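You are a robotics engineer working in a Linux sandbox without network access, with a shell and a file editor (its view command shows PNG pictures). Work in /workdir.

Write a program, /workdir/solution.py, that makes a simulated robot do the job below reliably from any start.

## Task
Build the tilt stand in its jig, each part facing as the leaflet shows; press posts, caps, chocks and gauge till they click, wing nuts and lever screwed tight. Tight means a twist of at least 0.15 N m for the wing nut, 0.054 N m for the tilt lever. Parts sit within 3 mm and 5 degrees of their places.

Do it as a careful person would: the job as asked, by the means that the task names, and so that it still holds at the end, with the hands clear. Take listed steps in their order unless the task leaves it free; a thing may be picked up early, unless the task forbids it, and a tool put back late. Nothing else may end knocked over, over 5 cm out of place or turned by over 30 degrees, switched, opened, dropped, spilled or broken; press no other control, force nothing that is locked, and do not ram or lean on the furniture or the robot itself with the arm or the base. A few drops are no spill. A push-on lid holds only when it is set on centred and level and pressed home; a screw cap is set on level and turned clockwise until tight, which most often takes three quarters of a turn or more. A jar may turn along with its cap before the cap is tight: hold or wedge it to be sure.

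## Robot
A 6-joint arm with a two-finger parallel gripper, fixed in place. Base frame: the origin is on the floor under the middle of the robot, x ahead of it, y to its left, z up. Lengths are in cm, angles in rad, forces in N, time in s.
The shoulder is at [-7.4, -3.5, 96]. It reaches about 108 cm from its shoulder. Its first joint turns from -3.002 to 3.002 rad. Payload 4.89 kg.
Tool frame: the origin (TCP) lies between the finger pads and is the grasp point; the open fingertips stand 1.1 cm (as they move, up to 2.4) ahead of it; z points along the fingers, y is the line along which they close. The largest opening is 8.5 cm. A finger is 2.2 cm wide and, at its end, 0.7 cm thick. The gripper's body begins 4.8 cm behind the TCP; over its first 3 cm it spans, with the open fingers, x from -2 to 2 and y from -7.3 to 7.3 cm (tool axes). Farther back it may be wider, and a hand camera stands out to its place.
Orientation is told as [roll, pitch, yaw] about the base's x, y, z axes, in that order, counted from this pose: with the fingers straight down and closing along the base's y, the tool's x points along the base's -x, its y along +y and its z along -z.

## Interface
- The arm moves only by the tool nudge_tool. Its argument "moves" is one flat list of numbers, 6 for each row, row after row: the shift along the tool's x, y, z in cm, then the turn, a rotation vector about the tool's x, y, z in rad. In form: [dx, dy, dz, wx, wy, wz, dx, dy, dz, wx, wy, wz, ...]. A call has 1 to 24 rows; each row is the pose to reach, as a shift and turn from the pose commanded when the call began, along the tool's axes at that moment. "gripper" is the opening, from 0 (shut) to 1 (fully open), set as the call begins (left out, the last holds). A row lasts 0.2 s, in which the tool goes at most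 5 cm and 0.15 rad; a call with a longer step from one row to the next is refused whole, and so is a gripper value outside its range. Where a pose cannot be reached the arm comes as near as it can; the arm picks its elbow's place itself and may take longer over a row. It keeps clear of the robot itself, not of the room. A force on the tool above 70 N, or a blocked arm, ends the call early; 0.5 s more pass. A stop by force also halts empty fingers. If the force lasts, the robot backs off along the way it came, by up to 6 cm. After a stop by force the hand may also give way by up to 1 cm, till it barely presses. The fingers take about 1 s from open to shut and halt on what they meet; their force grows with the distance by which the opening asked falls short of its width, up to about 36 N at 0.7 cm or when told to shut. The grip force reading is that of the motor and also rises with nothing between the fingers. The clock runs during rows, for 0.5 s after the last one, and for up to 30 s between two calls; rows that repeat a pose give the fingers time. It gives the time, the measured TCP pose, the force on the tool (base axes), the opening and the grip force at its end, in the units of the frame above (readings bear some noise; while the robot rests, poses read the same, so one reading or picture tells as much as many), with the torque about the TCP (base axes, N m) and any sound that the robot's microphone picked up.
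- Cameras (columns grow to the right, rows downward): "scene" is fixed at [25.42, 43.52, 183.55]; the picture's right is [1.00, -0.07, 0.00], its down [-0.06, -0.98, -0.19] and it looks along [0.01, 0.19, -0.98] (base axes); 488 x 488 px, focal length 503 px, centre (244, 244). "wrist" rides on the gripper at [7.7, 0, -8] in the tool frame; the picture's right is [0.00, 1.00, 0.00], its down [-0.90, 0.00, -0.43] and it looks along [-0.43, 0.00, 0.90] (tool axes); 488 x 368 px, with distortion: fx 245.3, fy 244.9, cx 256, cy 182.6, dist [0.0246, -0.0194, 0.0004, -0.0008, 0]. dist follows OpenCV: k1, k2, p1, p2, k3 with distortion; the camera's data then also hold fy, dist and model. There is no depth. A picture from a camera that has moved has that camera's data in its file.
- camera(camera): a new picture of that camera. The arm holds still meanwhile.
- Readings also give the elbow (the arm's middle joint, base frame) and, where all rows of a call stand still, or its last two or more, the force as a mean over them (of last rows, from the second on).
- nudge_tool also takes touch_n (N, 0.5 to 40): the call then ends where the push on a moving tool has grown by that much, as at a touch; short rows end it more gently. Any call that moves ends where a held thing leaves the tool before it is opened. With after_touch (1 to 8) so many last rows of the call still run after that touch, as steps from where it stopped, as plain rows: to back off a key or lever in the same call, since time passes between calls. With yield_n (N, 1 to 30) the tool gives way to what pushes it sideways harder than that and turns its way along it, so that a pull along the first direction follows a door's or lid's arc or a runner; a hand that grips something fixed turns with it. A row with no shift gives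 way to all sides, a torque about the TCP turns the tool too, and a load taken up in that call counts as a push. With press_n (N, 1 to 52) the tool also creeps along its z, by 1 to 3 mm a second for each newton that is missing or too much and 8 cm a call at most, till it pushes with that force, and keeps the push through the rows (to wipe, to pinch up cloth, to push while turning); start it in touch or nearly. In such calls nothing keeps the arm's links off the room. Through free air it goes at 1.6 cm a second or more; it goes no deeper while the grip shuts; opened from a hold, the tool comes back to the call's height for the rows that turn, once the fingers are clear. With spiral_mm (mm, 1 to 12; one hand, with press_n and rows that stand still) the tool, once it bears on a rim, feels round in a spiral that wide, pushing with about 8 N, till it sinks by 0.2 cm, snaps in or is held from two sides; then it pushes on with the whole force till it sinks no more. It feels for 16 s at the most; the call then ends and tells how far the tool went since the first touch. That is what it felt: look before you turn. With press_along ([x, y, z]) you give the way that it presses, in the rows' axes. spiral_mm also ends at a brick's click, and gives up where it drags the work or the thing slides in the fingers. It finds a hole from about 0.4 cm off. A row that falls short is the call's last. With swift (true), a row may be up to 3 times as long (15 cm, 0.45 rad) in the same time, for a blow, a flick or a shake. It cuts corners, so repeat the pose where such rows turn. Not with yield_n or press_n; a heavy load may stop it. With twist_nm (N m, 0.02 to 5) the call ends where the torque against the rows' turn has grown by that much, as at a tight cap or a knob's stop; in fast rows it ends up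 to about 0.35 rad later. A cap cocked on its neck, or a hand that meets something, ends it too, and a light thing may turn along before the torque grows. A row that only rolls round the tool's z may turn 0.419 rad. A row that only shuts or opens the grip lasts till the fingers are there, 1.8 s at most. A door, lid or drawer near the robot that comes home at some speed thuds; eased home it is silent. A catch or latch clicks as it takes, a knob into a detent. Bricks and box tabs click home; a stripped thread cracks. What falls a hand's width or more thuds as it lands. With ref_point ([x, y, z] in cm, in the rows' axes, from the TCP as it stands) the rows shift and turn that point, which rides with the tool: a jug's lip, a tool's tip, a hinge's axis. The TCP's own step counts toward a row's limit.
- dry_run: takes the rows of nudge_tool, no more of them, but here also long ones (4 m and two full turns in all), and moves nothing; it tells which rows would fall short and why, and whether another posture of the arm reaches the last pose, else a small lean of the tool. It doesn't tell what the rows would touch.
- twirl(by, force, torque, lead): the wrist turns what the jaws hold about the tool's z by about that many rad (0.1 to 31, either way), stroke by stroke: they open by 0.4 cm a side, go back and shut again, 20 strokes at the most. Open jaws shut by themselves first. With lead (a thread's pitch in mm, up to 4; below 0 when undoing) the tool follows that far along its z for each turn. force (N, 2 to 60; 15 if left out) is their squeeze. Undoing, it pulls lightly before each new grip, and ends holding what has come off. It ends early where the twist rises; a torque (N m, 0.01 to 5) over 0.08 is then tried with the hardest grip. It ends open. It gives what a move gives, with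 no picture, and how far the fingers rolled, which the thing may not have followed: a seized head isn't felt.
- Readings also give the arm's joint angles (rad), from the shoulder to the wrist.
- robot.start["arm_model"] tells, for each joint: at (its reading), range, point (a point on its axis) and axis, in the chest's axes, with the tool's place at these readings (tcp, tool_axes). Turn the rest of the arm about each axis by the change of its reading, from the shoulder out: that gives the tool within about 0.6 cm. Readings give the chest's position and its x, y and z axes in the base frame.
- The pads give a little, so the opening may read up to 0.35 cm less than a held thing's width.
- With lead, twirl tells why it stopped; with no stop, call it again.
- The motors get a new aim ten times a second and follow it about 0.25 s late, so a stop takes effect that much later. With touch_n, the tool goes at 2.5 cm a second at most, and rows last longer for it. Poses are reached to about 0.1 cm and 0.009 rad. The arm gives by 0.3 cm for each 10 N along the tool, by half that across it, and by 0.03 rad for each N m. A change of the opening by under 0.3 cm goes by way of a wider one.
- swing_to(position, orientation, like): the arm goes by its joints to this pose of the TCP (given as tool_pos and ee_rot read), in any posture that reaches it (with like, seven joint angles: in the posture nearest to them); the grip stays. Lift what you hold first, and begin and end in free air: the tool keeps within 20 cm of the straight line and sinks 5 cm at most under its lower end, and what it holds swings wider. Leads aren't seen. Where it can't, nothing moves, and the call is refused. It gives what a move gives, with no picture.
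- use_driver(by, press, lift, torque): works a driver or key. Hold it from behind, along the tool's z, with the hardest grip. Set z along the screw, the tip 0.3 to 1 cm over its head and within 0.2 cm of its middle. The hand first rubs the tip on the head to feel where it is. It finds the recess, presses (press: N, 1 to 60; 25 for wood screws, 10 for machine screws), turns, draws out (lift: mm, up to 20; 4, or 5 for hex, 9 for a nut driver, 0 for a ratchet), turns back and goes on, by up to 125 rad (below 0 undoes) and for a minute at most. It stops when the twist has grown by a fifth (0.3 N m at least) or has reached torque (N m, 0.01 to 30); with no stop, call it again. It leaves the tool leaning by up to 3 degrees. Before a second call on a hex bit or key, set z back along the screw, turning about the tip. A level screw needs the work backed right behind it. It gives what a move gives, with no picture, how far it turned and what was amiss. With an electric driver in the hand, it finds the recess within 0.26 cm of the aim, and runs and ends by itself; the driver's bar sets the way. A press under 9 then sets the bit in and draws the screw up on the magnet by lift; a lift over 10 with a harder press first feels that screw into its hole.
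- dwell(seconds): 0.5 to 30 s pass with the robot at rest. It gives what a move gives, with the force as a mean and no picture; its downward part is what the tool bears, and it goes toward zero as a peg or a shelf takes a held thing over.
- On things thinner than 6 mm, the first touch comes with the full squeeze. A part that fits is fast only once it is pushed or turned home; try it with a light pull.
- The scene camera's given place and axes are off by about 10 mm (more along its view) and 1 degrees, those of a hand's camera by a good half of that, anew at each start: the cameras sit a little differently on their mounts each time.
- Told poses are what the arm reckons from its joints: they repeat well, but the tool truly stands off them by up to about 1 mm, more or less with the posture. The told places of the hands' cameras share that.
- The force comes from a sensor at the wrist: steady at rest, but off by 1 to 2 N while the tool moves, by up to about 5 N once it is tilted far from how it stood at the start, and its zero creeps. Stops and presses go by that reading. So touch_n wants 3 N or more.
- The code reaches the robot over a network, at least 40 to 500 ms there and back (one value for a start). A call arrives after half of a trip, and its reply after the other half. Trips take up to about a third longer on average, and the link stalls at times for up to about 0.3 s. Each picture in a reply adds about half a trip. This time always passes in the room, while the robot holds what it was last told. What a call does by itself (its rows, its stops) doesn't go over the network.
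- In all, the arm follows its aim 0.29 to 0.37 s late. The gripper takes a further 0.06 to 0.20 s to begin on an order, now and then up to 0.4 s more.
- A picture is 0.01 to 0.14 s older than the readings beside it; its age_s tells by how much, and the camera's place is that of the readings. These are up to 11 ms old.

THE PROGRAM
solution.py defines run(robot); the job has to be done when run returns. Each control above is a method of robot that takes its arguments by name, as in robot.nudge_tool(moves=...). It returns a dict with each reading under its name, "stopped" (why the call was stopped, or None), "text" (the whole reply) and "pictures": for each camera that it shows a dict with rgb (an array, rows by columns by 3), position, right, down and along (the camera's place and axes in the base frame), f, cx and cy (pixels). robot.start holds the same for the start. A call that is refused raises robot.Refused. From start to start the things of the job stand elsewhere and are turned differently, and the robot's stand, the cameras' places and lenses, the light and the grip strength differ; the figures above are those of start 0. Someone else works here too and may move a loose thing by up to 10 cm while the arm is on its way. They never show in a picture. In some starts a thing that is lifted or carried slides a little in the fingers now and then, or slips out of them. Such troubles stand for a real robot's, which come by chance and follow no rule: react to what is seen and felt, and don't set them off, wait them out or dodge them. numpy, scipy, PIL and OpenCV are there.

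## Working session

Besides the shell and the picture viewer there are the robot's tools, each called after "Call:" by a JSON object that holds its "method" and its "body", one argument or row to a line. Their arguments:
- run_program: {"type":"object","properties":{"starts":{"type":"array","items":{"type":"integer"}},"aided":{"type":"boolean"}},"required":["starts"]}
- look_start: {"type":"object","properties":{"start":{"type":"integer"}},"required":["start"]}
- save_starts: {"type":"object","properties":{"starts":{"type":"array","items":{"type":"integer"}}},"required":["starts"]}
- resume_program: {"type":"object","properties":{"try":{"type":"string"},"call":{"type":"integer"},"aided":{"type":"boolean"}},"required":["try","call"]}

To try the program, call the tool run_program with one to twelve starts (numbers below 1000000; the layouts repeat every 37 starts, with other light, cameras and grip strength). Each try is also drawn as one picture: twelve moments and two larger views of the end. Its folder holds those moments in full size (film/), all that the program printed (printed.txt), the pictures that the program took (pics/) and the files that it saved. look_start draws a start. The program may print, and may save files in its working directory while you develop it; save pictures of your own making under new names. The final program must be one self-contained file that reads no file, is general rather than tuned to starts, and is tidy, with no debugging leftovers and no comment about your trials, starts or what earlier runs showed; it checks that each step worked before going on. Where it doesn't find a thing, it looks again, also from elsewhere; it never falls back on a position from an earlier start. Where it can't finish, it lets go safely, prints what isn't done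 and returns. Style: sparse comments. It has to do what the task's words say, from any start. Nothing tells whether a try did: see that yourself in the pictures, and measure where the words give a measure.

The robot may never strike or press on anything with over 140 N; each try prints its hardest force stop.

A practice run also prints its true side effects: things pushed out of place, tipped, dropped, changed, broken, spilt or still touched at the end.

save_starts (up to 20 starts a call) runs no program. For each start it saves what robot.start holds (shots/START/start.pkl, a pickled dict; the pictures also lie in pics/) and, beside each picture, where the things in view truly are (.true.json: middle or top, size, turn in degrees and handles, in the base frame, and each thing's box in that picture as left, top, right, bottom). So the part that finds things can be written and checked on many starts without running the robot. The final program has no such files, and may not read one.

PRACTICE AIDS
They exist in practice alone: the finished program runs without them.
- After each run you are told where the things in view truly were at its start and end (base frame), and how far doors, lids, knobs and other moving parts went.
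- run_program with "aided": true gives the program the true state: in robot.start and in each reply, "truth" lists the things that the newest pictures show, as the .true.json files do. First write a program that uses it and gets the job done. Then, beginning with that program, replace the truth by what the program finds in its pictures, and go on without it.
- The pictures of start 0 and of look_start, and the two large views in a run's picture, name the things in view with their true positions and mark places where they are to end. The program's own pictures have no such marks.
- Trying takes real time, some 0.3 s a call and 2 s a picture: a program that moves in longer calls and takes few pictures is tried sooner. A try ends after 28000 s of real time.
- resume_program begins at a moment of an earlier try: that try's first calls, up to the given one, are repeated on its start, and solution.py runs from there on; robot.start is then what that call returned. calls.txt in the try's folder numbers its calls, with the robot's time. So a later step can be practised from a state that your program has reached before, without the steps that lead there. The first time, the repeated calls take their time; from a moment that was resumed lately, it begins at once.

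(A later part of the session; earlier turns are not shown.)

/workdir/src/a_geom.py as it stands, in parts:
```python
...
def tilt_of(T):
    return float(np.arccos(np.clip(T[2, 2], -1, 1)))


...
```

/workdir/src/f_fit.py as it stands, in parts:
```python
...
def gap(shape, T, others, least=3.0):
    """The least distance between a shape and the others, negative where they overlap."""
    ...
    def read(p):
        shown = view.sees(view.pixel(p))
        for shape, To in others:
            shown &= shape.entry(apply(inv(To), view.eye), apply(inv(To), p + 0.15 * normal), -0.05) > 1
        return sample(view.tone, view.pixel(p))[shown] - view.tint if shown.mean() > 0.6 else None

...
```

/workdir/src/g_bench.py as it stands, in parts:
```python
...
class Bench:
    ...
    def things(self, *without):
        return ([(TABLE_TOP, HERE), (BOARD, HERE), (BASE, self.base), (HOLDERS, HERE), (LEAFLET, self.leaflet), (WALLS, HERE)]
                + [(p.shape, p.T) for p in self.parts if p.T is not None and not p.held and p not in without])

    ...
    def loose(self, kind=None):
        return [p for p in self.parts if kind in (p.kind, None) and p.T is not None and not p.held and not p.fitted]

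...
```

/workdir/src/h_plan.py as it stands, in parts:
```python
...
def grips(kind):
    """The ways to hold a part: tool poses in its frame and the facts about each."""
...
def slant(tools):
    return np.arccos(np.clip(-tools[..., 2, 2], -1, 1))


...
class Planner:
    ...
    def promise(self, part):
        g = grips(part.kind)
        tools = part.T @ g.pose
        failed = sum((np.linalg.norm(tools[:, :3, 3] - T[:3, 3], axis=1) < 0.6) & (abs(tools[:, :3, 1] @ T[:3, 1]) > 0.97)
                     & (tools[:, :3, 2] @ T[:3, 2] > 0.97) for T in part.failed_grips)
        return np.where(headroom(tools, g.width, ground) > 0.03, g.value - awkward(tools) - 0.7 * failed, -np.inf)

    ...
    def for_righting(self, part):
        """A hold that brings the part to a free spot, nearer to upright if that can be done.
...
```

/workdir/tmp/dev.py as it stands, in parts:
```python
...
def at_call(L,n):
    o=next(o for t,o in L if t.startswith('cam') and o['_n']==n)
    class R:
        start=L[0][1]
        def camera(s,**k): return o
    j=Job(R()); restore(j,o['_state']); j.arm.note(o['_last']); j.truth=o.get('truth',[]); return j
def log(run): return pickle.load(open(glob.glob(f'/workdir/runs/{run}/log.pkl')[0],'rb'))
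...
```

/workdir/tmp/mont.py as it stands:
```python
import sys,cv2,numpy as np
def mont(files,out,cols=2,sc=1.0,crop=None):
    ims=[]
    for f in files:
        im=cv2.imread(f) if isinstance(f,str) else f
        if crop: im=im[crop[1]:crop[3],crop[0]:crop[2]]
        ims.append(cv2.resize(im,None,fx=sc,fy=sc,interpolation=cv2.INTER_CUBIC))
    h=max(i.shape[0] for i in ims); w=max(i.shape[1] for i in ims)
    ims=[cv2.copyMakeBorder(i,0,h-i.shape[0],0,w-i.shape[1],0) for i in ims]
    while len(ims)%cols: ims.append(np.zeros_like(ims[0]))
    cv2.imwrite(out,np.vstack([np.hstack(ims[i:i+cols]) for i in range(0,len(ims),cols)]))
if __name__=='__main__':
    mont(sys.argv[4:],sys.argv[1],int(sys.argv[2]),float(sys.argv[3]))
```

```bash
cd /workdir && cat src/f_fit.py src/x_dev.py src/y_dev.py tmp/dev.py tmp/ed.py tmp/n.sh tmp/stat.py build.sh; ls runs
```

```text
# ---------------------------------------------------------------- poses from pictures

FREE = np.array([1, 1, 1, 0.5, 0.5, 0.5])
FLAT = np.array([1, 1, 0.003, 0.001, 0.001, 0.5])


def about(T, centre, x):
    """T moved by the twist x, given in the outer axes about the point centre of its own frame."""
    c = apply(T, centre)
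    return pose(c + x[:3], rot(x[3:])) @ pose(-c) @ T


def in_reach(shape, T, others):
    c = apply(T, shape.centre)
    return [(s, To) for s, To in others if norm(apply(To, s.centre) - c) < s.radius + shape.radius + 12]


def refine(shape, T, views, others, sigma=FREE, reaches=(5, 4, 3, 2, 1.5, 1.5), axes=np.eye(3), colour=None, pivot=None):
    """Fits a pose to the edges in the views, or to the outline of a colour.

    sigma tells how far the pose may stray from T along the axes, and about them at the pivot.
    """
    x, pivot = np.zeros(6), shape.centre if pivot is None else pivot
    frame = np.kron(np.eye(2), axes)
    prior = frame @ np.diag(np.asarray(sigma, float) ** -2) @ frame.T
    for reach in reaches:
        now = about(T, pivot, x)
        H, g = prior.copy(), -prior @ x
        for view in views:
            e = Edges(view, shape, now, reach, others, view.stencil(colour) if colour else None)
            A, w = e.by_object(pivot) @ np.kron(np.eye(2), now[:3, :3].T), 4 * e.pull(0.3 + reach / (1.5 if colour else 3))
            if colour:
                w *= e.outline & (shape.tags[e.idx] != 'steel')
            H += A.T @ (A * w[:, None])
            g += A.T @ (w * e.offset)
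        x = x + np.linalg.solve(H, g)
    return about(T, pivot, x)


def evidence(shape, T, views, others):
    """The length of edge that the views confirm at that pose, and the length that they should show."""
    edges = [Edges(view, shape, T, 2.5, others) for view in views]
    return (sum((e.weight * e.strength * np.exp(-0.5 * (e.offset / 0.75) ** 2)).sum() for e in edges),
            sum(e.weight.sum() for e in edges) + 1e-6)


def gap(shape, T, others, least=3.0):
    """The least distance between a shape and the others, negative where they overlap."""
    c = apply(T, shape.centre)
    for other, To in others:
        if norm(c - apply(To, other.centre)) < shape.radius + other.radius + least:
            between = inv(To) @ T
            for a, b, M in ((shape, other, between), (other, shape, inv(between))):
                points = apply(M, a.hull)
                points = points[(abs(points - b.centre) < b.hi - b.centre + max(least, 0)).all(1)]
                if len(points):
                    least = min(least, b.depth(points).min())
    return least


@functools.lru_cache(None)
def attitudes(kind):
    """Rotations that cover the ways a part can lie, each look once."""
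    k = np.arange(130) + 0.5
    z = 1 - k / 65
    ups = np.vstack([EZ, EX, EY, -EZ, -EX, -EY, np.c_[np.cos(2.4 * k), np.sin(2.4 * k), 0 * k] * np.sqrt(1 - z * z)[:, None] + np.outer(z, EZ)])
    if kind in ROUND:
        ups = np.c_[np.hypot(ups[:, 0], ups[:, 1]), 0 * ups[:, 0], ups[:, 2]]
    kept = []
    for up in ups[ups[:, 2] > (0.93 if kind == 'platform' else -2)]:
        if all(up @ R @ other < 0.975 for other in kept for R in LOOKALIKE[kind]):
            kept.append(up)
    yaws = np.arange(0, 2 * PI, PI / (30 if kind == 'platform' else 15))
    return np.array([rz(yaw) @ (turn_to(up, EZ) if up[2] > -0.99 else HALF_TURNS[2]) for up in kept for yaw in yaws])


def guesses(kind, centre, views, fixed, count, spread=5):
    """Rough poses around centre whose edges run along those of the pictures, the best first."""
    shape, turns = SHAPES[kind], attitudes(kind)
    size, bins = 12, 8
    cell = shape.radius / (size - 2)
    pick = np.linspace(0, len(shape.point) - 1, min(len(shape.point), 400)).astype(int)
    shifts = np.stack(np.meshgrid(*[np.arange(-spread, spread + 1.0)] * 3), -1).reshape(-1, 3)
    shifts = shifts[np.linalg.norm(shifts, axis=1) <= spread]
    total = np.zeros((len(turns), len(shifts)), np.float32)
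    for view in views:
        distance = norm(centre - view.eye)
        R = turn_to(view.T[:3, 2], unit(centre - view.eye)) @ view.T[:3, :3]
        ticks = np.arange(-2 * (size + spread), 2 * (size + spread) + 1) * cell / 2
        uv = view.pixel(centre + np.stack(np.meshgrid(ticks, ticks), -1) @ R[:, :2].T)
        blur = max(0.5, 0.3 * cell * view.f[0] / distance)
        source = view.colour(kind)[..., None] * 0.7 if kind in HUES else view.tone * np.float32([1.5, 1.5, 1])
        patch = sample(cv2.GaussianBlur(source, (0, 0), blur), uv).reshape(len(ticks), len(ticks), -1)
        gy, gx = np.gradient(patch, axis=(0, 1))
        xx, xy, yy = (gx * gx).sum(2), (gx * gy).sum(2), (gy * gy).sum(2)
        strong = (xx + yy) / (xx + yy + 0.035 ** 2)
        facing = np.arctan2(2 * xy, xx - yy) / 2
        usable = view.sees(uv)
        if kind not in HUES:
            usable &= sample(seams(view, fixed), uv) < 0.3
        answer = np.array([cv2.GaussianBlur((strong * np.cos(facing - b * PI / bins) ** 6 - 0.16) * usable, (0, 0), 0.9)[::2, ::2]
                           for b in range(bins)], np.float32)
        windows = np.lib.stride_tricks.sliding_window_view(answer, (2 * spread + 1,) * 2, (1, 2)).reshape(-1, (2 * spread + 1) ** 2)
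        local = (R.T @ turns).astype(np.float32).transpose(0, 2, 1)
        p, t, n, m = (a[pick].astype(np.float32) @ local for a in (shape.point - shape.centre, shape.tangent, shape.n, shape.m))
        p[..., 2] += distance
        a, b = (p * n).sum(-1) < 0, (p * m).sum(-1) < 0
        o, i = np.nonzero(((a != b) | (a & ~shape.smooth[pick] & (kind not in HUES))) & (shape.tags[pick] != 'steel'))
        p, t = p[o, i], t[o, i]
        col, row = np.clip(np.round(p[:, :2] * distance / p[:, 2:] / cell).astype(int) + size, 0, 2 * size).T
        way = np.round(np.arctan2(t[:, 0], -t[:, 1]) * bins / PI).astype(int) % bins
        weight = shape.length[pick][i] * np.hypot(t[:, 0], t[:, 1])
        templates = sparse.csr_matrix((weight.astype(np.float32), (o, (way * (2 * size + 1) + row) * (2 * size + 1) + col)), (len(turns), len(windows)))
        col, row = np.round(shifts @ R[:, :2]).astype(int).T + spread
        total += (templates @ windows)[:, row * (2 * spread + 1) + col]
    found = []
    best = total.argmax(1)
    square = abs(turns[:, 2]).max(1) > 0.999
    order = np.argsort(-total.max(1))
    for o in np.r_[order[square[order]][:count // 2], order[:40 * count]]:
        T = pose(centre + shifts[best[o]] * cell - turns[o] @ shape.centre, turns[o])
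        if all(not alike(kind, T, other, 2.5 * cell, 0.4) for other in found):
            found.append(T)
            if len(found) == count:
                break
    return found


def seams(view, fixed):
    """A picture of the edges of things that are known already."""
    mask = np.zeros((view.h, view.w), np.float32)
    for shape, T in fixed:
        e = Edges(view, shape, T, 0)
        for uv, along in zip(e.uv, e.normal[:, ::-1] * (-2.5, 2.5)):
            cv2.line(mask, np.round(uv - along).astype(int), np.round(uv + along).astype(int), 1, 2)
    return mask


def alike(kind, A, B, shift, turn):
    centre = SHAPES[kind].centre
    if norm(apply(A, centre) - apply(B, centre)) > shift:
        return False
    if kind in ROUND:
        return max(A[:3, 2] @ B[:3, :3] @ R[:, 2] for R in LOOKALIKE[kind]) > np.cos(turn)
    return max(np.trace(A[:3, :3].T @ B[:3, :3] @ R) for R in LOOKALIKE[kind]) > 1 + 2 * np.cos(turn)


def outline_match(kind, T, views, others):
    """How well the part's outline at that pose covers the patch of its colour, between 0 and 1."""
    shape = SHAPES[kind]
    both = either = 1e-6
    for view in views:
        drawn = view.cover([([s for s in shape.solids if s.tag != 'steel'], T)])
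        rows, cols = np.nonzero(cv2.dilate(drawn.astype(np.uint8), np.ones((13, 13), np.uint8)) & view.free)
        if len(rows):
            seen, drawn = view.colour(kind)[rows, cols], drawn[rows, cols]
            both += (seen * drawn).sum()
            either += np.maximum(seen, drawn).sum()
    return both / either


def rested(kind, T, others):
    """The pose turned flat onto the nearest face and lowered onto what is below; None if it lies askew."""
    shape = SHAPES[kind]
    axis = np.argmax(abs(T[2, :3]))
    if abs(T[2, axis]) < np.cos(0.17) or (axis != 2 and kind in ROUND):
        return None
    T = about(T, shape.centre, np.r_[0, 0, 0, rotvec(turn_to(T[:3, axis] * np.sign(T[2, axis]), EZ))])
    low = apply(T, shape.corners)[:, 2].min()
    floor = min((TABLE, 0, BASE_TOP, AXLE + DECK), key=lambda z: abs(z - low))
    return shifted(T, EZ * (floor - low)) if abs(floor - low) < 0.35 else None


def merit(kind, T, views, others):
    """How well a pose explains the views and obeys gravity; also the share of its edges that is seen."""
    shape = SHAPES[kind]
    found, due = evidence(shape, T, views, others)
    value = found - 0.3 * due
    if kind in HUES:
        value += due * (outline_match(kind, T, views, others) - 0.8)
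    clear = gap(shape, T, others)
    astray = max(0, clear - 0.12, -clear - (0.6 if kind in ROUND else 0.12))
    return value - abs(value) * min(astray, 0.8), found / due


def locate(kind, centre, views, others, count=10, spread=5):
    """The best pose of a part near centre: (merit, share of edges seen, pose)."""
    shape = SHAPES[kind]
    others = in_reach(shape, pose(centre), others)
    results, tried = [], []
    for T in guesses(kind, centre, views, others, count, spread):
        if kind in HUES:
            T = refine(shape, T, views, (), reaches=(14, 10, 7, 5, 3) if shape.radius > 3 else (5, 3), colour=kind)
        else:
            T = refine(shape, T, views, (), reaches=(6, 4, 3) if shape.radius > 2.5 else (3,))
        if any(alike(kind, T, other, 0.1, 0.04) for other in tried):
            continue
        tried.append(T)
        T = refine(shape, T, views, others, reaches=(3, 2, 2))
        results.append((*merit(kind, T, views, others), T))
    results.sort(key=lambda r: -r[0])
    best = max((polish(kind, T, views, others) for _, _, T in results[:3]), key=lambda r: r[0])
    if 0.4 < best[1] < 0.7 and kind in ('lever', 'post'):
        # a shiny stem shows false edges along its highlights
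        for end, way in itertools.product((0.5, shape.hi[2] - 1), np.arange(8) * PI / 4):
            T = about(best[2], EZ * end, np.r_[0, 0, 0, best[2][:3, :3] @ rz(way) @ EX * 0.11])
            results.append(polish(kind, T, views, others))
    return max([best] + results[len(tried):], key=lambda r: r[0])


def polish(kind, T, views, others):
    shape = SHAPES[kind]
    T = refine(shape, T, views, others, reaches=(2, 2, 1.5, 1.5))
    best = (*merit(kind, T, views, others), T)
    flat = rested(kind, T, others)
    if flat is not None:
        flat = refine(shape, flat, views, others, FLAT, (3, 2, 1.5, 1.5))
        value, share = merit(kind, flat, views, others)
        if value > best[0] - 0.1 * abs(best[0]):
            return max(value, best[0]), share, flat
    return best


def laid_true(kind, T):
    """The pose of a round part, spun so that its y axis is level; a washer's upper face counts as its top."""
    if kind == 'washer' and T[2, 2] < 0:
        T = T @ pose(2 * SHAPES[kind].centre, HALF_TURNS[2])
    return T @ pose(R=rz(np.arctan2(T[2, 1], T[2, 0]))) if tilt_of(T) > 0.02 else T


def spots(x, y, z):
    return np.array(list(itertools.product(*map(np.atleast_1d, (x, y, z)))), float)


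def seam(x, y, z, normal):
    return 'seam', spots(x, y, z), (-0.22 * EZ, 0.22 * EZ), normal, 0.17


# what tells look-alike poses apart: points on a mark, steps to plain surface beside it, the face's normal
# and the contrast to expect
RUN, DOT = np.linspace(-1, 1, 15), np.array([-0.07, 0, 0.07])
MARKS = {
    'cap': [('hole', spots(DOT, np.r_[DOT - 1, DOT + 1], 0), (-0.48 * EY, 0.48 * EY), -EZ, 0.45)]
           + [seam(s * 0.69, 1.4 * RUN, 0.71, s * EX) for s in SIDES],
    'gauge': [('display', spots(1.2 * RUN, -0.99, (2.0, 2.3)), (-1.45 * EZ,), -EY, 0.7),
              ('slot', spots(0.9 * RUN, DOT, 0), (-0.7 * EY, 0.7 * EY), -EZ, 0.35)]
             + [seam(1.5 * RUN, s * 0.99, 0.8, s * EY) for s in SIDES] + [seam(s * 1.89, 0.7 * RUN, 0.8, s * EX) for s in SIDES],
    'post': [('hole', spots(DOT, DOT, 0), (-0.47 * EX, 0.47 * EX), -EZ, 0.45)],
}
GAUGE_TONE = np.array([[1.3, 0, 0]])


def mark_odds(mark, T, view, others):
    """The log odds from one view that a mark is where the pose has it."""
    name, points, steps, normal, contrast = mark
    points, steps, normal = apply(T, points), np.array(steps) @ T[:3, :3].T, T[:3, :3] @ normal
    layer = 0 if name == 'display' else 2

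    def read(p):
        shown = view.sees(view.pixel(p))
        for shape, To in others:
            shown &= shape.entry(apply(inv(To), view.eye), apply(inv(To), p + 0.15 * normal), -0.05) > 1
        return sample(view.tone, view.pixel(p))[shown] - view.tint if shown.mean() > 0.6 else None

    frontal = unit(view.eye - points.mean(0)) @ normal
    readings = []
    for shift in np.outer((-0.08, 0, 0.08), unit(steps[0])) if frontal > 0.2 else ():
        on, *beside = (read(points + shift + step) for step in [0, *steps])
        beside = [GAUGE_TONE if b is None and name == 'display' else b for b in beside]
        if on is not None and all(b is not None for b in beside):
            lower = np.array([b.mean(0) - on.mean(0) for b in beside])
            readings.append((norm(lower.mean(0)) if name == 'slot' else lower[:, layer].min(), max(b[:, layer].std() for b in beside)))
    if not readings:
        return 0.0
    seen, grain = max(readings)
    odds = contrast * (seen - contrast / 2) / (0.2 * contrast + 0.6 * grain) ** 2
    # on an upright face a seam is lost among highlights
    trust = {'seam': max(normal[2], 0.1), 'slot': 0.5}.get(name, 1)
    return np.clip(odds, -3, 5) * trust * min(1, 3 * (frontal - 0.15))


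def facing(kind, T, views, others):
    """The look-alike of a pose whose holes, seam and display are where the views show them, and its lead in log odds."""
    if kind not in MARKS:
        return T, np.inf
    centre, others = SHAPES[kind].centre, in_reach(SHAPES[kind], T, others)
    options = [T @ pose(centre - R @ centre, R) for R in LOOKALIKE[kind]]
    scores = [0.7 * U[2, 2] + sum(mark_odds(mark, U, view, others) for view in views for mark in MARKS[kind]) for U in options]
    best = int(np.argmax(scores))
    rivals = [s for s, U in zip(scores, options) if (inv(U) @ options[best])[2, 2] < 0.9 or (kind == 'gauge' and U is not options[best])]
    return options[best], scores[best] - max(rivals)


import pickle,time,json,traceback
LOG=[]; NOTES=[]; SPY=[]
class Spy:
    def __init__(s,r): s.r=r; s.start=r.start; s.Refused=r.Refused; s.last=r.start; LOG.append(('start',r.start)); s.tag=''; s.n=0; SPY.append(s); s.t0=time.time()
    def __getattr__(s,name):
        def f(**kw):
            o=getattr(s.r,name)(**kw); s.n+=1
            if name=='camera': LOG.append(('cam:'+s.tag,dict(o,_last=s.last,_n=s.n,_state=state())))
            else:
                LOG.append((name,dict(o,_kw=kw,_n=s.n)))
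                if 'tool_pos' in o: s.last=o
                ex=[l for l in o['text'].split('\n') if not l.startswith(KNOWN)]
                if ex: say('   >',' | '.join(ex)[:200],level=2)
            return o
        return f
JOB=[]
def state():
    j=JOB[0]; h=j.hold
    return dict(frame=j.arm.frame,lens=dict(j.lens.__dict__),leaflet=j.bench.leaflet,parts=[(p.T,p.held,p.fitted) for p in j.bench.parts],
        slots=[j.bench.parts.index(s.part) if s.part else None for s in j.slots],
        hold=h and (j.bench.parts.index(h.part),h.G,h.width,h.opening,h.goal,h.release))
def restore(j,s):
    j.arm.reframe(inv(j.arm.frame)@s['frame']); j.lens.__dict__=dict(s['lens']); j.bench.leaflet=s['leaflet']
    for p,q in zip(j.bench.parts,s['parts']): p.T,p.held,p.fitted=q
    for p,q in zip(j.slots,s['slots']): p.part=None if q is None else j.bench.parts[q]
    j.hold=None
    if s['hold']:
        i,G,w,o,g,r=s['hold']; j.hold=Hold(j.bench.parts[i],G,w,o); j.hold.goal,j.hold.release=g,r
def fmt(x):
    if isinstance(x,np.ndarray): return '['+' '.join(fmt(v) for v in x)+']'
    return f'{x:.3f}'.rstrip('0').rstrip('.') if isinstance(x,(float,np.floating)) else str(x)
def say(*a,level=1):
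    s=SPY[0]; line=f"{s.n} t{s.last['clock']:.0f} "+' '.join(map(fmt,a)); NOTES.append(line)
    if level<=0: print(line[:90])
def save_log():
    open('notes.txt','w').write('\n'.join(NOTES)+'\n'); pickle.dump(LOG,open('log.pkl','wb'))
def jig_from_truth(T):
    b=[t for t in T if t['name']=='stand base']
    if b: return pose(np.r_[b[0]['centre'][:2],75.8],rz(np.radians(b[0]['yaw'])))
    ps=[t for t in T if t['name']=='rest post']; R=rz(np.radians(ps[0]['yaw']))
    p=min(ps,key=lambda t:(R.T@t['centre'])[0]); o=np.array(p['centre'])-R@[16,-9,0]; o[2]=75.8
    return pose(o,R)
KNOWN=('clock','tool_pos','ee_rot','force','torque','opening','gripper_force','joint angles','elbow','joints allow','chest','mean force')
STARTS={0: [25.42, 43.52, 183.55], 1: [61.1, 7.16, 180.13], 2: [37.68, 33.55, 174.91], 3: [48.16, -10.79, 173.64], 4: [54.16, 0.99, 175.34], 5: [29.54, 29.41, 173.93], 6: [34.71, 23.85, 181.24], 7: [65.46, -1.87, 178.93], 8: [52.13, 7.82, 181.88], 9: [45.47, -0.57, 181.45], 10: [65.34, 10.44, 179.38], 11: [10.59, 45.78, 178.92], 12: [60.97, 5.87, 176.96], 13: [27.67, 41.36, 181.02], 14: [49.04, 31.56, 173.81], 15: [40.52, 29.07, 176.96], 16: [69.29, -3.85, 179.52], 17: [44.28, 24.41, 180.4], 18: [31.37, 51.72, 180.39], 19: [51.24, 29.62, 177.86], 20: [41.59, 13.61, 177.04], 21: [80.59, -29.85, 165.62], 22: [32.9, 19.11, 176.7], 23: [45.48, 44.36, 178.17], 24: [42.67, 18.07, 175.82], 25: [36.21, 21.32, 177.61], 26: [0.79, 44.82, 175.54], 27: [5.46, 30.88, 157.49], 28: [46.36, 13.74, 179.47], 29: [46.44, 21.98, 183.2], 30: [19.19, 28.93, 180.53], 31: [55.08, 46.46, 175.74], 32: [24.85, 36.32, 183.31], 33: [22.41, 9.08, 175.8], 34: [63.12, -26.44, 207.06], 35: [37.96, 27.91, 177.57], 36: [24.23, 23.19, 176.07], 37: [35.31, 46.3, 181.39], 38: [89.6, -24.43, 163.02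], 39: [15.86, 15.13, 204.92]}
def start_no(robot):
    p=robot.start['pictures']['scene']['position']; return next((s for s,q in STARTS.items() if norm(np.subtract(p,q))<0.02),None)
def run(robot):
    robot=Spy(robot); job=Job(robot); JOB.append(job)
    try: job.run()
    except Exception: NOTES.append(traceback.format_exc()); print(NOTES[-1][-400:])
    finally: print('cpu',round(time.process_time()),'real',round(time.time()-robot.t0)); save_log()
import sys,pickle,glob,json,time
sys.path.insert(0,'/workdir/tmp')
from mont import mont
for f in sorted(glob.glob('/workdir/src/[a-w]_*.py')): exec(compile(open(f).read(),f,'exec'))
np.set_printoptions(precision=3,suppress=True,linewidth=170)
def load_log(run):
    L=pickle.load(open(glob.glob(f'/workdir/runs/{run}*/log.pkl')[0],'rb'))
    return [(t[4:],o) for t,o in L if t.startswith('cam:')],L
def overlay(view,items,centre=None,r=50,size=440,gamma=0.7,flip=True):
    if centre is None: x0,y0,w,h=0,0,view.w,view.h
    else:
        c=view.pixel(np.array(centre,float)); x0,y0,w,h=int(c[0])-r,int(c[1])-r,2*r,2*r
    k=size/w
    M=np.array([[k,0,-(x0-0.5)*k-0.5],[0,k,-(y0-0.5)*k-0.5]])
    im=cv2.warpAffine((255*(view.img[...,::-1]/255.)**gamma).astype(np.uint8),M,(size,int(h*k)),flags=cv2.INTER_CUBIC)
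    for it in items:
        e=Edges(view,it[0],it[1],0,others=it[2] if len(it)>2 else ())
        for q,o in zip(e.uv,e.outline):
            q=M@np.r_[q,1]; cv2.circle(im,(int(q[0]*16),int(q[1]*16)),14,(0,255,0) if o else (255,255,0),-1,cv2.LINE_AA,4)
    return im[::-1,::-1].copy() if flip else im
def tool_of(o): return pose(o['tool_pos'],Rotation.from_euler('xyz',o['ee_rot']).as_matrix()@DOWN)
def jig_from_truth(T):
    b=[t for t in T if t['name']=='stand base']
    if b: return pose(np.r_[b[0]['centre'][:2],75.8],rz(np.radians(b[0]['yaw'])))
    ps=[t for t in T if t['name']=='rest post']; R=rz(np.radians(ps[0]['yaw']))
    p=min(ps,key=lambda t:(R.T@t['centre'])[0]); o=np.array(p['centre'])-R@[16,-9,0]; o[2]=75.8
    return pose(o,R)
def wview(o,J):
    v=View(o['pictures']['wrist'],J); v.tool=inv(J)@tool_of(o['_last']); v.opening=o['_last']['opening']; return v
def calibrated(r):
    C,L=load_log(r); st=L[0][1]; v=View(st['pictures']['scene'])
    sc,J=spot_board([v],[v.eye+v.T[:3,2]*d for d in range(80,141,4)],np.arange(0,2*PI,PI/45),36)
    V=[wview(o,J) for t,o in C if t=='survey']; lens=Lens()
    for v in V: v.hide_hand(20)
    sc2,D0=spot_board(V,[EZ*z for z in np.arange(-8,8.1,0.7)],np.arange(-0.1,0.11,0.02),7)
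    D,f=lens.calibrate(V,D0); J=level(J@D); lens.offset=level(D)[:3,:3].T@lens.offset
    E=inv(jig_from_truth(st['truth']))@J
    print(r,round(sc2,2),untwist(inv(D0)@D)[:3],untwist(E),round(f,2),lens.shift,round(lens.zoom,4),'slack',lens.slacks.std(0)*[1,1,1,1e3,1e3,1e3])
    out=[]
    for t,o in C:
        if 'wrist' in o['pictures']: v=wview(o,J); lens.place(v); v.hide_hand(); v.tag=t; out.append(v)
    return J,lens,out,C,L
def truth_list(L,J):
    seen={}
    for _,o in L:
        for t in o.get('truth',[]):
            c=apply(inv(J),t['centre']); n=t['name'].split()[-1]
            if n in SHAPES and not any(k==n and norm(c-d)<1 for k,d,_ in seen.values()): seen[len(seen)]=(n,c,t.get('tilt',0))
    return list(seen.values())
def compare(b,tr):
    out=[]
    for n,c,tl in tr:
        P=[p for p in b.parts if p.kind==n and p.T is not None and norm(p.centre-c)<2]
        if not P: out.append(f"MISS {n}{c.round(1)}t{tl} sus{min([norm((s-c)[:2]) for s in b.suspects]+[99]):.1f}"); continue
        p=P[0]; t=min((abs(np.degrees(np.arccos(np.clip((p.T[:3,:3]@R)[2,2],-1,1)))-tl) for R in LOOKALIKE[n]))
        if norm(p.centre-c)>0.3 or t>6: out.append(f"{n} d{norm(p.centre-c):.2f} dt{t:.0f}")
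    out+=[f"FALSE {p.kind}{p.centre.round(1)}" for p in b.parts if p.T is not None and not any(n==p.kind and norm(p.centre-c)<2 for n,c,_ in tr)]
    return out
class Replay:
    class Refused(Exception): pass
    def __init__(s,run):
        s.L=pickle.load(open(glob.glob(f'/workdir/runs/{run}/log.pkl')[0],'rb')); s.start=s.L[0][1]; s.i=1
    def __getattr__(s,name):
        def f(**kw):
            t,o=s.L[s.i]; s.i+=1
            assert (name=='camera')==t.startswith('cam:'),(name,t,s.i)
            return o
        return f
import os
def surveyed(run,fresh=False):
    R=Replay(run); f=f'/workdir/tmp/cal_{run}.pkl'; e=Eyes(R)
    if fresh or not os.path.exists(f):
        e.find_jig(); pickle.dump((e.arm.frame,e.lens.__dict__,e.bench.leaflet),open(f,'wb'))
    else:
        J,e.lens.__dict__,e.bench.leaflet=pickle.load(open(f,'rb')); e.arm.reframe(J)
    V=[]
    for t,o in R.L:
        if t.startswith('cam:') and 'wrist' in o['pictures']:
            v=wview(o,e.arm.frame); e.lens.place(v,e.lens.slacks[len(V)] if len(V)<len(e.lens.slacks) else np.zeros(6)); v.hide_hand(); v.tag=t[4:]; v.n=o['_n']; V.append(v)
    return e,V,R.L
RUNS=['012_start%d'%s for s in (2,4,7,8,14,18,19,20,23,26,29,32)]
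_x=open('/workdir/src/x_dev.py').read(); exec(_x[_x.index('def restore'):_x.index('def say')])
def show(*a,level=1):
    if level<2: print('   ',*map(fmt,a))
def at_call(L,n):
    o=next(o for t,o in L if t.startswith('cam') and o['_n']==n)
    class R:
        start=L[0][1]
        def camera(s,**k): return o
    j=Job(R()); restore(j,o['_state']); j.arm.note(o['_last']); j.truth=o.get('truth',[]); return j
def log(run): return pickle.load(open(glob.glob(f'/workdir/runs/{run}/log.pkl')[0],'rb'))
def face_data(*names):
    out=[]
    for nm in names:
        for d in pickle.load(open(f'/workdir/tmp/face_{nm}.pkl','rb')):
            V=[]
            for img,T,f,c,dist,free,tint in d['pics']:
                v=View(dict(rgb=img,right=T[:3,0],down=T[:3,1],along=T[:3,2],position=T[:3,3],f=f[0],fy=f[1],cx=c[0]+.5,cy=c[1]+.5,dist=dist)); v.free=free; v.tint=tint; V.append(v)
            d['V']=V; d['others']=[(SHAPES[k] if k in SHAPES else globals()[k],T) for k,T in d['others']]; out.append(d)
    return out
def shot_job(s):
    st=pickle.load(open(f'/workdir/shots/{s}/start.pkl','rb')); tr=json.load(open(glob.glob(f'/workdir/shots/{s}/pics/*scene.true.json')[0]))
    tr=tr if isinstance(tr,list) else tr['things']
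    class R: start=st
    j=Job(R()); J=jig_from_truth(tr); j.arm.reframe(J); j.truth=tr; return j,J
def sub(f,a,b):
    s=open('/workdir/src/'+f).read(); assert a in s,(f,a); open('/workdir/src/'+f,'w').write(s.replace(a,b))
def between(f,a,b,new):
    s=open('/workdir/src/'+f).read(); i=s.index(a); j=s.index(b,i) if b else len(s); open('/workdir/src/'+f,'w').write(s[:i]+new+s[j:])
#!/bin/bash
# n.sh run [from] [to]
grep -v -e "spot \[" -e "> stopped in row .*: the force on the tool changed" /workdir/runs/$1/notes.txt | sed 's/; the commanded pose.*//; s/| stopped in row.*//' | awk -v a=${2:-0} -v b=${3:-99999} '$1>=a && $1<=b' | cut -c1-${W:-150}
import sys,glob,re,numpy as np,collections
np.set_printoptions(precision=3,suppress=True,linewidth=170)
D=collections.defaultdict(list)
for f in sorted(sum((glob.glob(f'/workdir/runs/{a}*/notes.txt') for a in sys.argv[1:]),[])):
    down=None
    for l in open(f):
        m=re.search(r' down \d (\S+)',l)
        if m: down=float(m[1])
        m=re.search(r' (press \d+|stroke \d+ \w+ \S+) (\S+)',l)
        if m: down=float(m[2])
        m=re.search(r'SITS (.*) \[(.*)\] (\d+) (\d+)',l)
        if m: D[m[1]].append([*map(float,m[2].split()[:5]),int(m[3])/max(1,int(m[4])),down])
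for k,v in D.items(): v=np.array(v); print(f'{k:15}',len(v),np.median(v,0),v.std(0)[:3],'minshare',v[:,5].min().round(2))
#!/bin/bash
cd /workdir
if [ "$1" = final ]; then cat src/[a-w]_*.py | grep -v '#dbg$' > solution.py; else cat src/[a-w]_*.py src/x_dev.py ${1:-src/y_dev.py} > solution.py; fi
python3 -m py_compile solution.py; date
010_start11
012_start14
012_start18
012_start19
012_start2
012_start20
012_start23
012_start26
012_start29
012_start32
012_start4
012_start7
012_start8
014_start0
014_start10
014_start14
014_start17
014_start18
014_start23
014_start3
014_start30
014_start33
014_start4
014_start5
014_start7
015_start0
015_start10
015_start14
015_start15
015_start16
015_start20
015_start26
015_start29
015_start31
015_start32
015_start34
015_start8
```

```bash
cd /workdir && python3 tmp/stat.py 015; for r in 15 10 16 32 31; do echo == $r; grep -B7 -A3 "no room" runs/015_start$r/notes.txt | grep -v "spot \[" | cut -c1-170 | head -24; done
```

```text
left upright    12 [0.033 0.05  0.066 0.    0.001 0.819 0.018] [0.034 0.034 0.05 ] minshare 0.79
right upright   12 [-0.036  0.032  0.011  0.001 -0.001  0.821 -0.007] [0.024 0.049 0.03 ] minshare 0.77
left washer     12 [ 0.025 -0.01   0.062  0.     0.     0.792  0.   ] [0.065 0.028 0.022] minshare 0.67
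right washer    12 [ 0.014 -0.023  0.052  0.     0.     0.794  0.006] [0.066 0.055 0.027] minshare 0.63
left wing nut   12 [ 0.083  0.012  0.034  0.     0.     0.841 -0.096] [0.053 0.038 0.022] minshare 0.7
right wing nut  8 [ 0.013 -0.036  0.071  0.001  0.     0.844 -0.167] [0.028 0.033 0.012] minshare 0.8
left post       8 [ 0.018 -0.022  0.019 -0.001  0.001  0.725  0.046] [0.033 0.032 0.019] minshare 0.69
right post      8 [-0.011 -0.012  0.013  0.     0.001  0.728  0.049] [0.022 0.03  0.032] minshare 0.66
platform        8 [ 0.035  0.021  0.005 -0.003  0.001  0.795 -0.019] [0.073 0.027 0.031] minshare 0.67
left cap        8 [-0.007 -0.035 -0.075 -0.001  0.     0.865 -0.038] [0.031 0.06  0.068] minshare 0.8
right cap       7 [ 0.017 -0.013 -0.043  0.     0.002  0.863 -0.026] [0.033 0.042 0.042] minshare 0.83
left chock      7 [-0.051 -0.044  0.029  0.001  0.     0.757 -0.011] [0.077 0.038 0.03 ] minshare 0.68
right chock     6 [-0.025  0.009  0.02   0.002  0.     0.725  0.018] [0.038 0.052 0.019] minshare 0.64
gauge           6 [ 0.011 -0.021  0.069  0.002  0.     0.777  0.02 ] [0.037 0.049 0.023] minshare 0.75
lever           6 [-0.009 -0.092  0.095 -0.001  0.002  0.822 -0.048] [0.097 0.048 0.046] minshare 0.79
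== 15
136 t226 SITS right upright [-0.021 -0.01 0.02 -0.005 -0.001 -0.005] 178 210
142 t235 inspect washer 82 0.83 inf [-25.802 -3.782 1.022] 0.02
142 t235 plan True 1.8 3 3 value -2.038 slant 0.02 0 G [0 0 2.129] to [-8.85 5.2 2.22] 0
144 t241 last look [0.002 0.002 0.014 -0.001 0 -0] 50 58
155 t257 grip washer 1.8 1.63 -0.031 0.622 [-1.711 -0.481 3.47]
158 t264 feel 34 0.78 [-0.008 0.047 0.027 -0.008 -0.004 -0]
158 t264 host [0.021 -0.025 0.05 -0 0 -0.002] 96 107
158 t264 no room 0.009
158 t264 PUT BACK left washer
160 t268 feel 41 0.85 [-0.01 -0.023 0.014 0.009 0.007 -0]
162 t272    > stopped in row 11: the force on the tool changed by as much as was asked; the commanded pose now lies on the row's line, as far along as the tool got
== 10
86 t151 SITS right upright [-0.061 0.027 0.006 0.003 -0.001 0.001] 156 188
92 t161 inspect washer 69 0.82 inf [-25.795 -3.782 1.054] 0.018
92 t161 plan True 1.8 3 3 value -1.967 slant 0.018 0 G [0 0 2.129] to [-8.85 5.2 2.22] 0
94 t166 last look [0.012 0.017 0.008 -0.001 -0 0.001] 39 49
108 t185 grip washer 1.8 1.72 -0.004 0.648 [0.962 0.424 3.42]
112 t195 feel 30 0.77 [0.018 0.029 0.008 -0.014 -0.009 0]
112 t195 host [0.013 -0.023 0.053 -0 0 0.001] 121 134
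112 t195 no room 0.012
112 t195 PUT BACK left washer
114 t199 feel 35 0.86 [-0.016 -0.025 0.011 -0.002 -0.003 0]
117 t204    > stopped in row 10: the force on the tool changed by as much as was asked; the commanded pose now lies on the row's line, as far along as the tool got
== 16
112 t184 SITS left washer [0.041 0.004 0.063 0 0.001 0] 42 53
118 t193 inspect washer 76 0.82 inf [-25.802 -9.977 1.013] 0.014
118 t193 plan True 1.8 3 3 value -2.091 slant 0.014 0 G [0 0 2.129] to [8.85 5.2 2.22] 0
120 t200 last look [0.014 0 0.013 0.001 -0.001 0.002] 45 55
134 t218 grip washer 1.8 1.64 -0.043 0.63 [-0.679 0.028 2.93]
137 t223 feel 36 0.83 [-0.012 -0.038 0.02 0.008 -0.005 0]
137 t223 host [-0.021 0.019 -0.025 -0 0 -0] 96 106
137 t223 no room 0.015
137 t223 PUT BACK right washer
139 t227 feel 37 0.81 [-0.014 0.006 0.01 0.002 -0 -0]
141 t231    > stopped in row 10: the force on the tool changed by as much as was asked; the commanded pose now lies on the row's line, as far along as the tool got
== 32
89 t162 SITS right upright [-0.005 -0.029 0.016 0.003 -0.002 -0.007] 156 196
95 t172 inspect washer 73 0.82 inf [-25.802 -3.814 1.006] 0.018
95 t172 plan True 1.8 3 3 value -2.069 slant 0.018 0 G [0 0 2.129] to [-8.85 5.2 2.22] 0
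97 t177 last look [-0.005 -0.008 0.012 0.001 -0.001 0.001] 47 54
108 t194 grip washer 1.8 1.63 0.02 0.604 [-1.6 0.319 2.46]
111 t199 feel 30 0.73 [0.009 0.009 0.023 0.033 -0.016 -0]
111 t199 host [0.032 -0.015 0.007 -0 -0 -0] 108 115
111 t199 no room 0.041
111 t199 PUT BACK left washer
113 t203 feel 34 0.82 [0.023 -0.014 0.003 0.001 0 -0]
115 t207    > stopped in row 11: the force on the tool changed by as much as was asked; the commanded pose now lies on the row's line, as far along as the tool got
== 31
78 t173 SITS right upright [-0.035 -0.058 -0.029 0 0.002 0.005] 147 190
84 t185 inspect washer 67 0.79 inf [-25.807 -3.791 1.093] 0.032
84 t185 plan True 1.8 3 3 value -2.114 slant 0.032 0 G [0 0 2.129] to [-8.85 5.2 2.22] 0
86 t192 last look [-0.026 -0.016 0.002 0 0.001 0] 39 51
99 t214 grip washer 1.8 1.63 -0.011 0.688 [-1.69 0.68 1.96]
102 t220 feel 31 0.8 [0.016 -0.05 0 0.004 0.007 0]
102 t220 host [-0.021 -0.006 0.042 -0 0.001 0.001] 178 245
102 t220 no room 0.006
102 t220 PUT BACK left washer
104 t223 feel 27 0.75 [-0.008 -0.016 -0.032 -0 0.001 -0]
106 t228    > stopped in row 11: the force on the tool changed by as much as was asked; the commanded pose now lies on the row's line, as far along as the tool got
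--
114 t242 gone washer [-19.976 0.011 1.06] 29.869 154.211
114 t242 plan True 1.8 3 3 value -2.114 slant 0.038 0 G [0 0 2.129] to [-8.85 5.2 2.22] 0
116 t248 last look [-0.004 0.019 0.007 -0.001 -0 -0.001] 40 51
127 t267 grip washer 1.8 1.63 -0.006 0.586 [-0.63 0.64 0.59]
130 t275 feel 25 0.72 [0.015 0.049 -0.013 0.005 0.007 0]
130 t275 host [-0.015 -0.032 0.046 -0 0.001 0] 172 248
130 t275 no room 0.005
130 t275 PUT BACK left washer
132 t278 feel 25 0.7 [0.017 -0.064 -0.021 0.007 0.006 0]
134 t284    > stopped in row 11: the force on the tool changed by as much as was asked; the commanded pose now lies on the row's line, as far along as the tool got
```

```bash
cd /workdir && W=190 tmp/n.sh 015_start0 225 275 | head -40; echo; for r in 32 34 15 31; do echo == $r; grep -E "inspect nut|plan False|grip nut|set down|LOST|pick failed" runs/015_start$r/notes.txt | cut -c1-170 | head -16; done
```

```text
229 t394 inspect nut 79 0.67 inf [-12.507 -15.412 -1.226] 2.064
229 t394 plan False 3.2 4.4 4.4 value -4.366 slant 0.035 0.035 G [0 -1.986 0.188] to [-18.259 -10.796 1.098] 2.064
231 t398 last look [0.021 -0.006 -0.004 -0.001 0.003 0] 59 83
239 t408 grip nut 3.2 3.15 0.072 0.025 [0.08 -0.5 1.36]
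240 t409    > stopped in row 4: the held thing left the tool
241 t411 LOST nut 0 [-12.552 -15.589 1.864]
254 t428 inspect nut 100 0.75 inf [-12.079 -15.086 -1.163] 1.546
254 t428 NO PLAN nut [-12.079 -15.086 -1.163]
260 t435 inspect nut 88 0.69 inf [-12.09 -15.084 -1.17] 1.563
260 t435 NO PLAN nut [-12.09 -15.084 -1.17]
266 t443 inspect nut 93 0.71 inf [-12.086 -15.069 -1.168] 1.565
266 t443 NO PLAN nut [-12.086 -15.069 -1.168]
272 t451 inspect nut 98 0.74 inf [-12.074 -15.08 -1.153] 1.544
272 t451 NO PLAN nut [-12.074 -15.08 -1.153]

== 32
115 t207 set down -0.158 [-0.5 -0.3 0.9]
186 t319 inspect nut 127 0.81 inf [-29.914 1.198 0.945] 0
197 t338 grip nut 0.4 0.41 0.017 0.042 [-0.29 -0.5 0.16]
240 t446 inspect nut 90 0.69 inf [-7.978 -14.803 -0.672] 0.516
247 t456 grip nut 0.4 0.41 -0 0.002 [0.279 0.7 0.49]
400 t753 plan False 3.58 4.78 4.78 value -1.893 slant 0.916 0.434 G [-1.83 0 2.378] to [-18.057 -10.137 0.151] 0.22
417 t783 set down -0.011 [0.5 0.4 0.3]
== 34
161 t268 inspect nut 122 0.75 inf [1.382 -10.368 0.946] 0
170 t283 grip nut 0.4 0.38 0.02 0.001 [0.078 0.219 0.03]
215 t389 inspect nut 104 0.73 inf [-14.861 -14.793 -0.74] 0.781
215 t389 plan False 0.4 2.6 2.6 value -0.281 slant 0.35 0.524 G [1.182 -0 3.572] to [-18 -10 0] 0
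224 t403 grip nut 0.4 0.38 0.003 0.065 [-0.232 0.856 0.63]
229 t412 set down 0.04 [-0.566 0.001 -0.6]
237 t423 inspect nut 112 0.75 inf [-17.969 -10.007 0.873] 0.002
246 t436 grip nut 0.4 0.38 0.018 0.013 [-0.303 0.601 -0.6]
395 t707 set down -0.19 [0.072 0.778 -2.5]
452 t788 plan False 3.58 4.78 4.78 value -1.93 slant 0.524 0.627 G [-2.132 0 1.881] to [-30 2.276 0.281] 0.42
471 t820 set down 0.068 [-0.848 0.284 -0.8]
== 15
64 t112 plan False 2.8 4 4 value -1.036 slant 0.562 1.047 G [2.277 -0 4.615] to [-24 5.6 0] 0
76 t130 LOST upright 0 [-41.772 -3.638 3.693]
89 t148 plan False 2.8 4 4 value -1.119 slant 0.566 1.047 G [2.228 -0 4.124] to [-24 5.6 0] 0
106 t177 set down 0.078 [-5.374 -2.546 1.5]
162 t272 set down -0.173 [0.424 0.283 0.3]
239 t391 inspect nut 134 0.79 inf [-29.603 15.811 0.945] 0
245 t401 grip nut 0.4 0.4 -0.018 -0.004 [0.233 -0.742 -0.07]
290 t514 inspect nut 117 0.77 inf [-36.831 -12.144 -1.158] 1.572
296 t522 inspect nut 110 0.74 inf [-36.847 -12.133 -1.18] 1.579
302 t530 inspect nut 115 0.77 inf [-36.837 -12.125 -1.173] 1.574
308 t538 inspect nut 109 0.76 inf [-36.827 -12.133 -1.154] 1.586
314 t546 inspect nut 116 0.77 inf [-36.84 -12.137 -1.176] 1.572
320 t554 inspect nut 108 0.76 inf [-36.837 -12.133 -1.176] 1.583
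326 t562 inspect nut 101 0.73 inf [-36.846 -12.117 -1.168] 1.574
332 t570 inspect nut 113 0.76 inf [-36.843 -12.136 -1.148] 1.568
338 t578 inspect nut 99 0.72 inf [-36.841 -12.141 -1.147] 1.579
== 31
106 t228 set down -0.215 [-1.3 0.3 1.5]
134 t284 set down -0.165 [-1.4 1.2 0.8]
221 t448 inspect nut 97 0.73 inf [-33.313 1.816 0.95] 0
230 t465 grip nut 0.4 0.4 -0.026 0.01 [0.08 0.84 -0.29]
275 t591 inspect nut 23 0.4 0
281 t603 inspect nut 74 0.62 inf [1.457 -15.022 -1.092] 1.557
287 t613 inspect nut 73 0.63 inf [1.45 -15 -1.117] 1.552
293 t624 inspect nut 74 0.63 inf [1.468 -15.01 -1.134] 1.551
299 t634 inspect nut 79 0.64 inf [1.461 -15.009 -1.122] 1.542
305 t645 inspect nut 71 0.62 inf [1.472 -15.017 -1.105] 1.561
311 t655 inspect nut 76 0.63 inf [1.448 -15.019 -1.112] 1.555
317 t666 inspect nut 75 0.62 inf [1.459 -15.002 -1.127] 1.555
323 t676 inspect nut 75 0.64 inf [1.456 -15.007 -1.127] 1.569
329 t687 inspect nut 77 0.63 inf [1.464 -15.03 -1.12] 1.554
335 t698 inspect nut 75 0.63 inf [1.452 -15.022 -1.124] 1.573
341 t708 inspect nut 67 0.6 inf [1.467 -15.019 -1.098] 1.568
```

```bash
cd /workdir && cat > tmp/t_plan.py <<'EOF'
exec(open('/workdir/tmp/dev.py').read())
for run,n in (('015_start0',260),('015_start31',287),('015_start15',296),('015_start8',212),('015_start0',229)):
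    L=log(run); ns=[o['_n'] for t,o in L if t.startswith('cam') and o['_n']>n]
    j=at_call(L,ns[0]); p=[p for p in j.bench.loose('nut')][0]
    print(run,n,p.T[:3,3],'x',p.T[:3,0],'z',p.T[:3,2],'gap',gap(p.shape,p.T,j.bench.things(p)[:1]),gap(p.shape,p.T,j.bench.things(p)[1:]))
    g=grips('nut'); h=j.plan.promise(p); ok=np.isfinite(h)
    print('  n',len(h),ok.sum(),{w:(int((ok&(g.width==w)).sum()),h[g.width==w].max().round(2)) for w in np.unique(g.width)})
    t=time.time(); hold=j.plan.for_righting(p)
    print('  ',hold and (hold.width,hold.opening,round(hold.value,2),slant(p.T@hold.G),slant(hold.goal@hold.G),tilt_of(hold.goal)),round(time.time()-t,1))
EOF
python3 tmp/t_plan.py
```

```text
015_start0 260 [-12.311 -14.16   -1.177] x [ 0.932  0.221 -0.288] z [ 0.233 -0.972  0.007] gap -0.07697436530710688 0.49725340529703566
  n 30476 0 {np.float64(0.4): (0, np.float64(-inf)), np.float64(1.4): (0, np.float64(-inf)), np.float64(3.2): (0, np.float64(-inf))}
   None 0.3
015_start31 287 [  0.94  -14.2    -1.135] x [ 0.804  0.506 -0.312] z [ 0.538 -0.843  0.019] gap -0.03478343407094742 0.32322007434163247
  n 30476 0 {np.float64(0.4): (0, np.float64(-inf)), np.float64(1.4): (0, np.float64(-inf)), np.float64(3.2): (0, np.float64(-inf))}
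   None 0.3
015_start15 296 [-35.897 -12.125  -1.172] x [-0.006  0.954 -0.299] z [-1.    -0.009 -0.008] gap -0.08028384572728631 1.3023256257614046
  n 30476 0 {np.float64(0.4): (0, np.float64(-inf)), np.float64(1.4): (0, np.float64(-inf)), np.float64(3.2): (0, np.float64(-inf))}
   None 0.4
015_start8 212 [-34.98    4.855  -1.802] x [-0.317  0.948 -0.   ] z [-0.  0.  1.] gap -0.0021395378811601695 0.28012248123027206
  n 30476 1994 {np.float64(0.4): (1727, np.float64(0.09)), np.float64(1.4): (0, np.float64(-inf)), np.float64(3.2): (267, np.float64(-1.44))}
   None 2.9
015_start0 229 [-12.572 -14.578  -0.776] x [-0.997 -0.069 -0.017] z [ 0.069 -0.878 -0.473] gap -0.07403991262290899 0.7079703126474226
  n 30476 184 {np.float64(0.4): (0, np.float64(-inf)), np.float64(1.4): (0, np.float64(-inf)), np.float64(3.2): (184, np.float64(-1.78))}
   (np.float64(3.2), np.float64(4.4), np.float64(-4.37), np.float64(0.03501611804297287), np.float64(0.03501611804297287), 2.0637984826897475) 1.1
```

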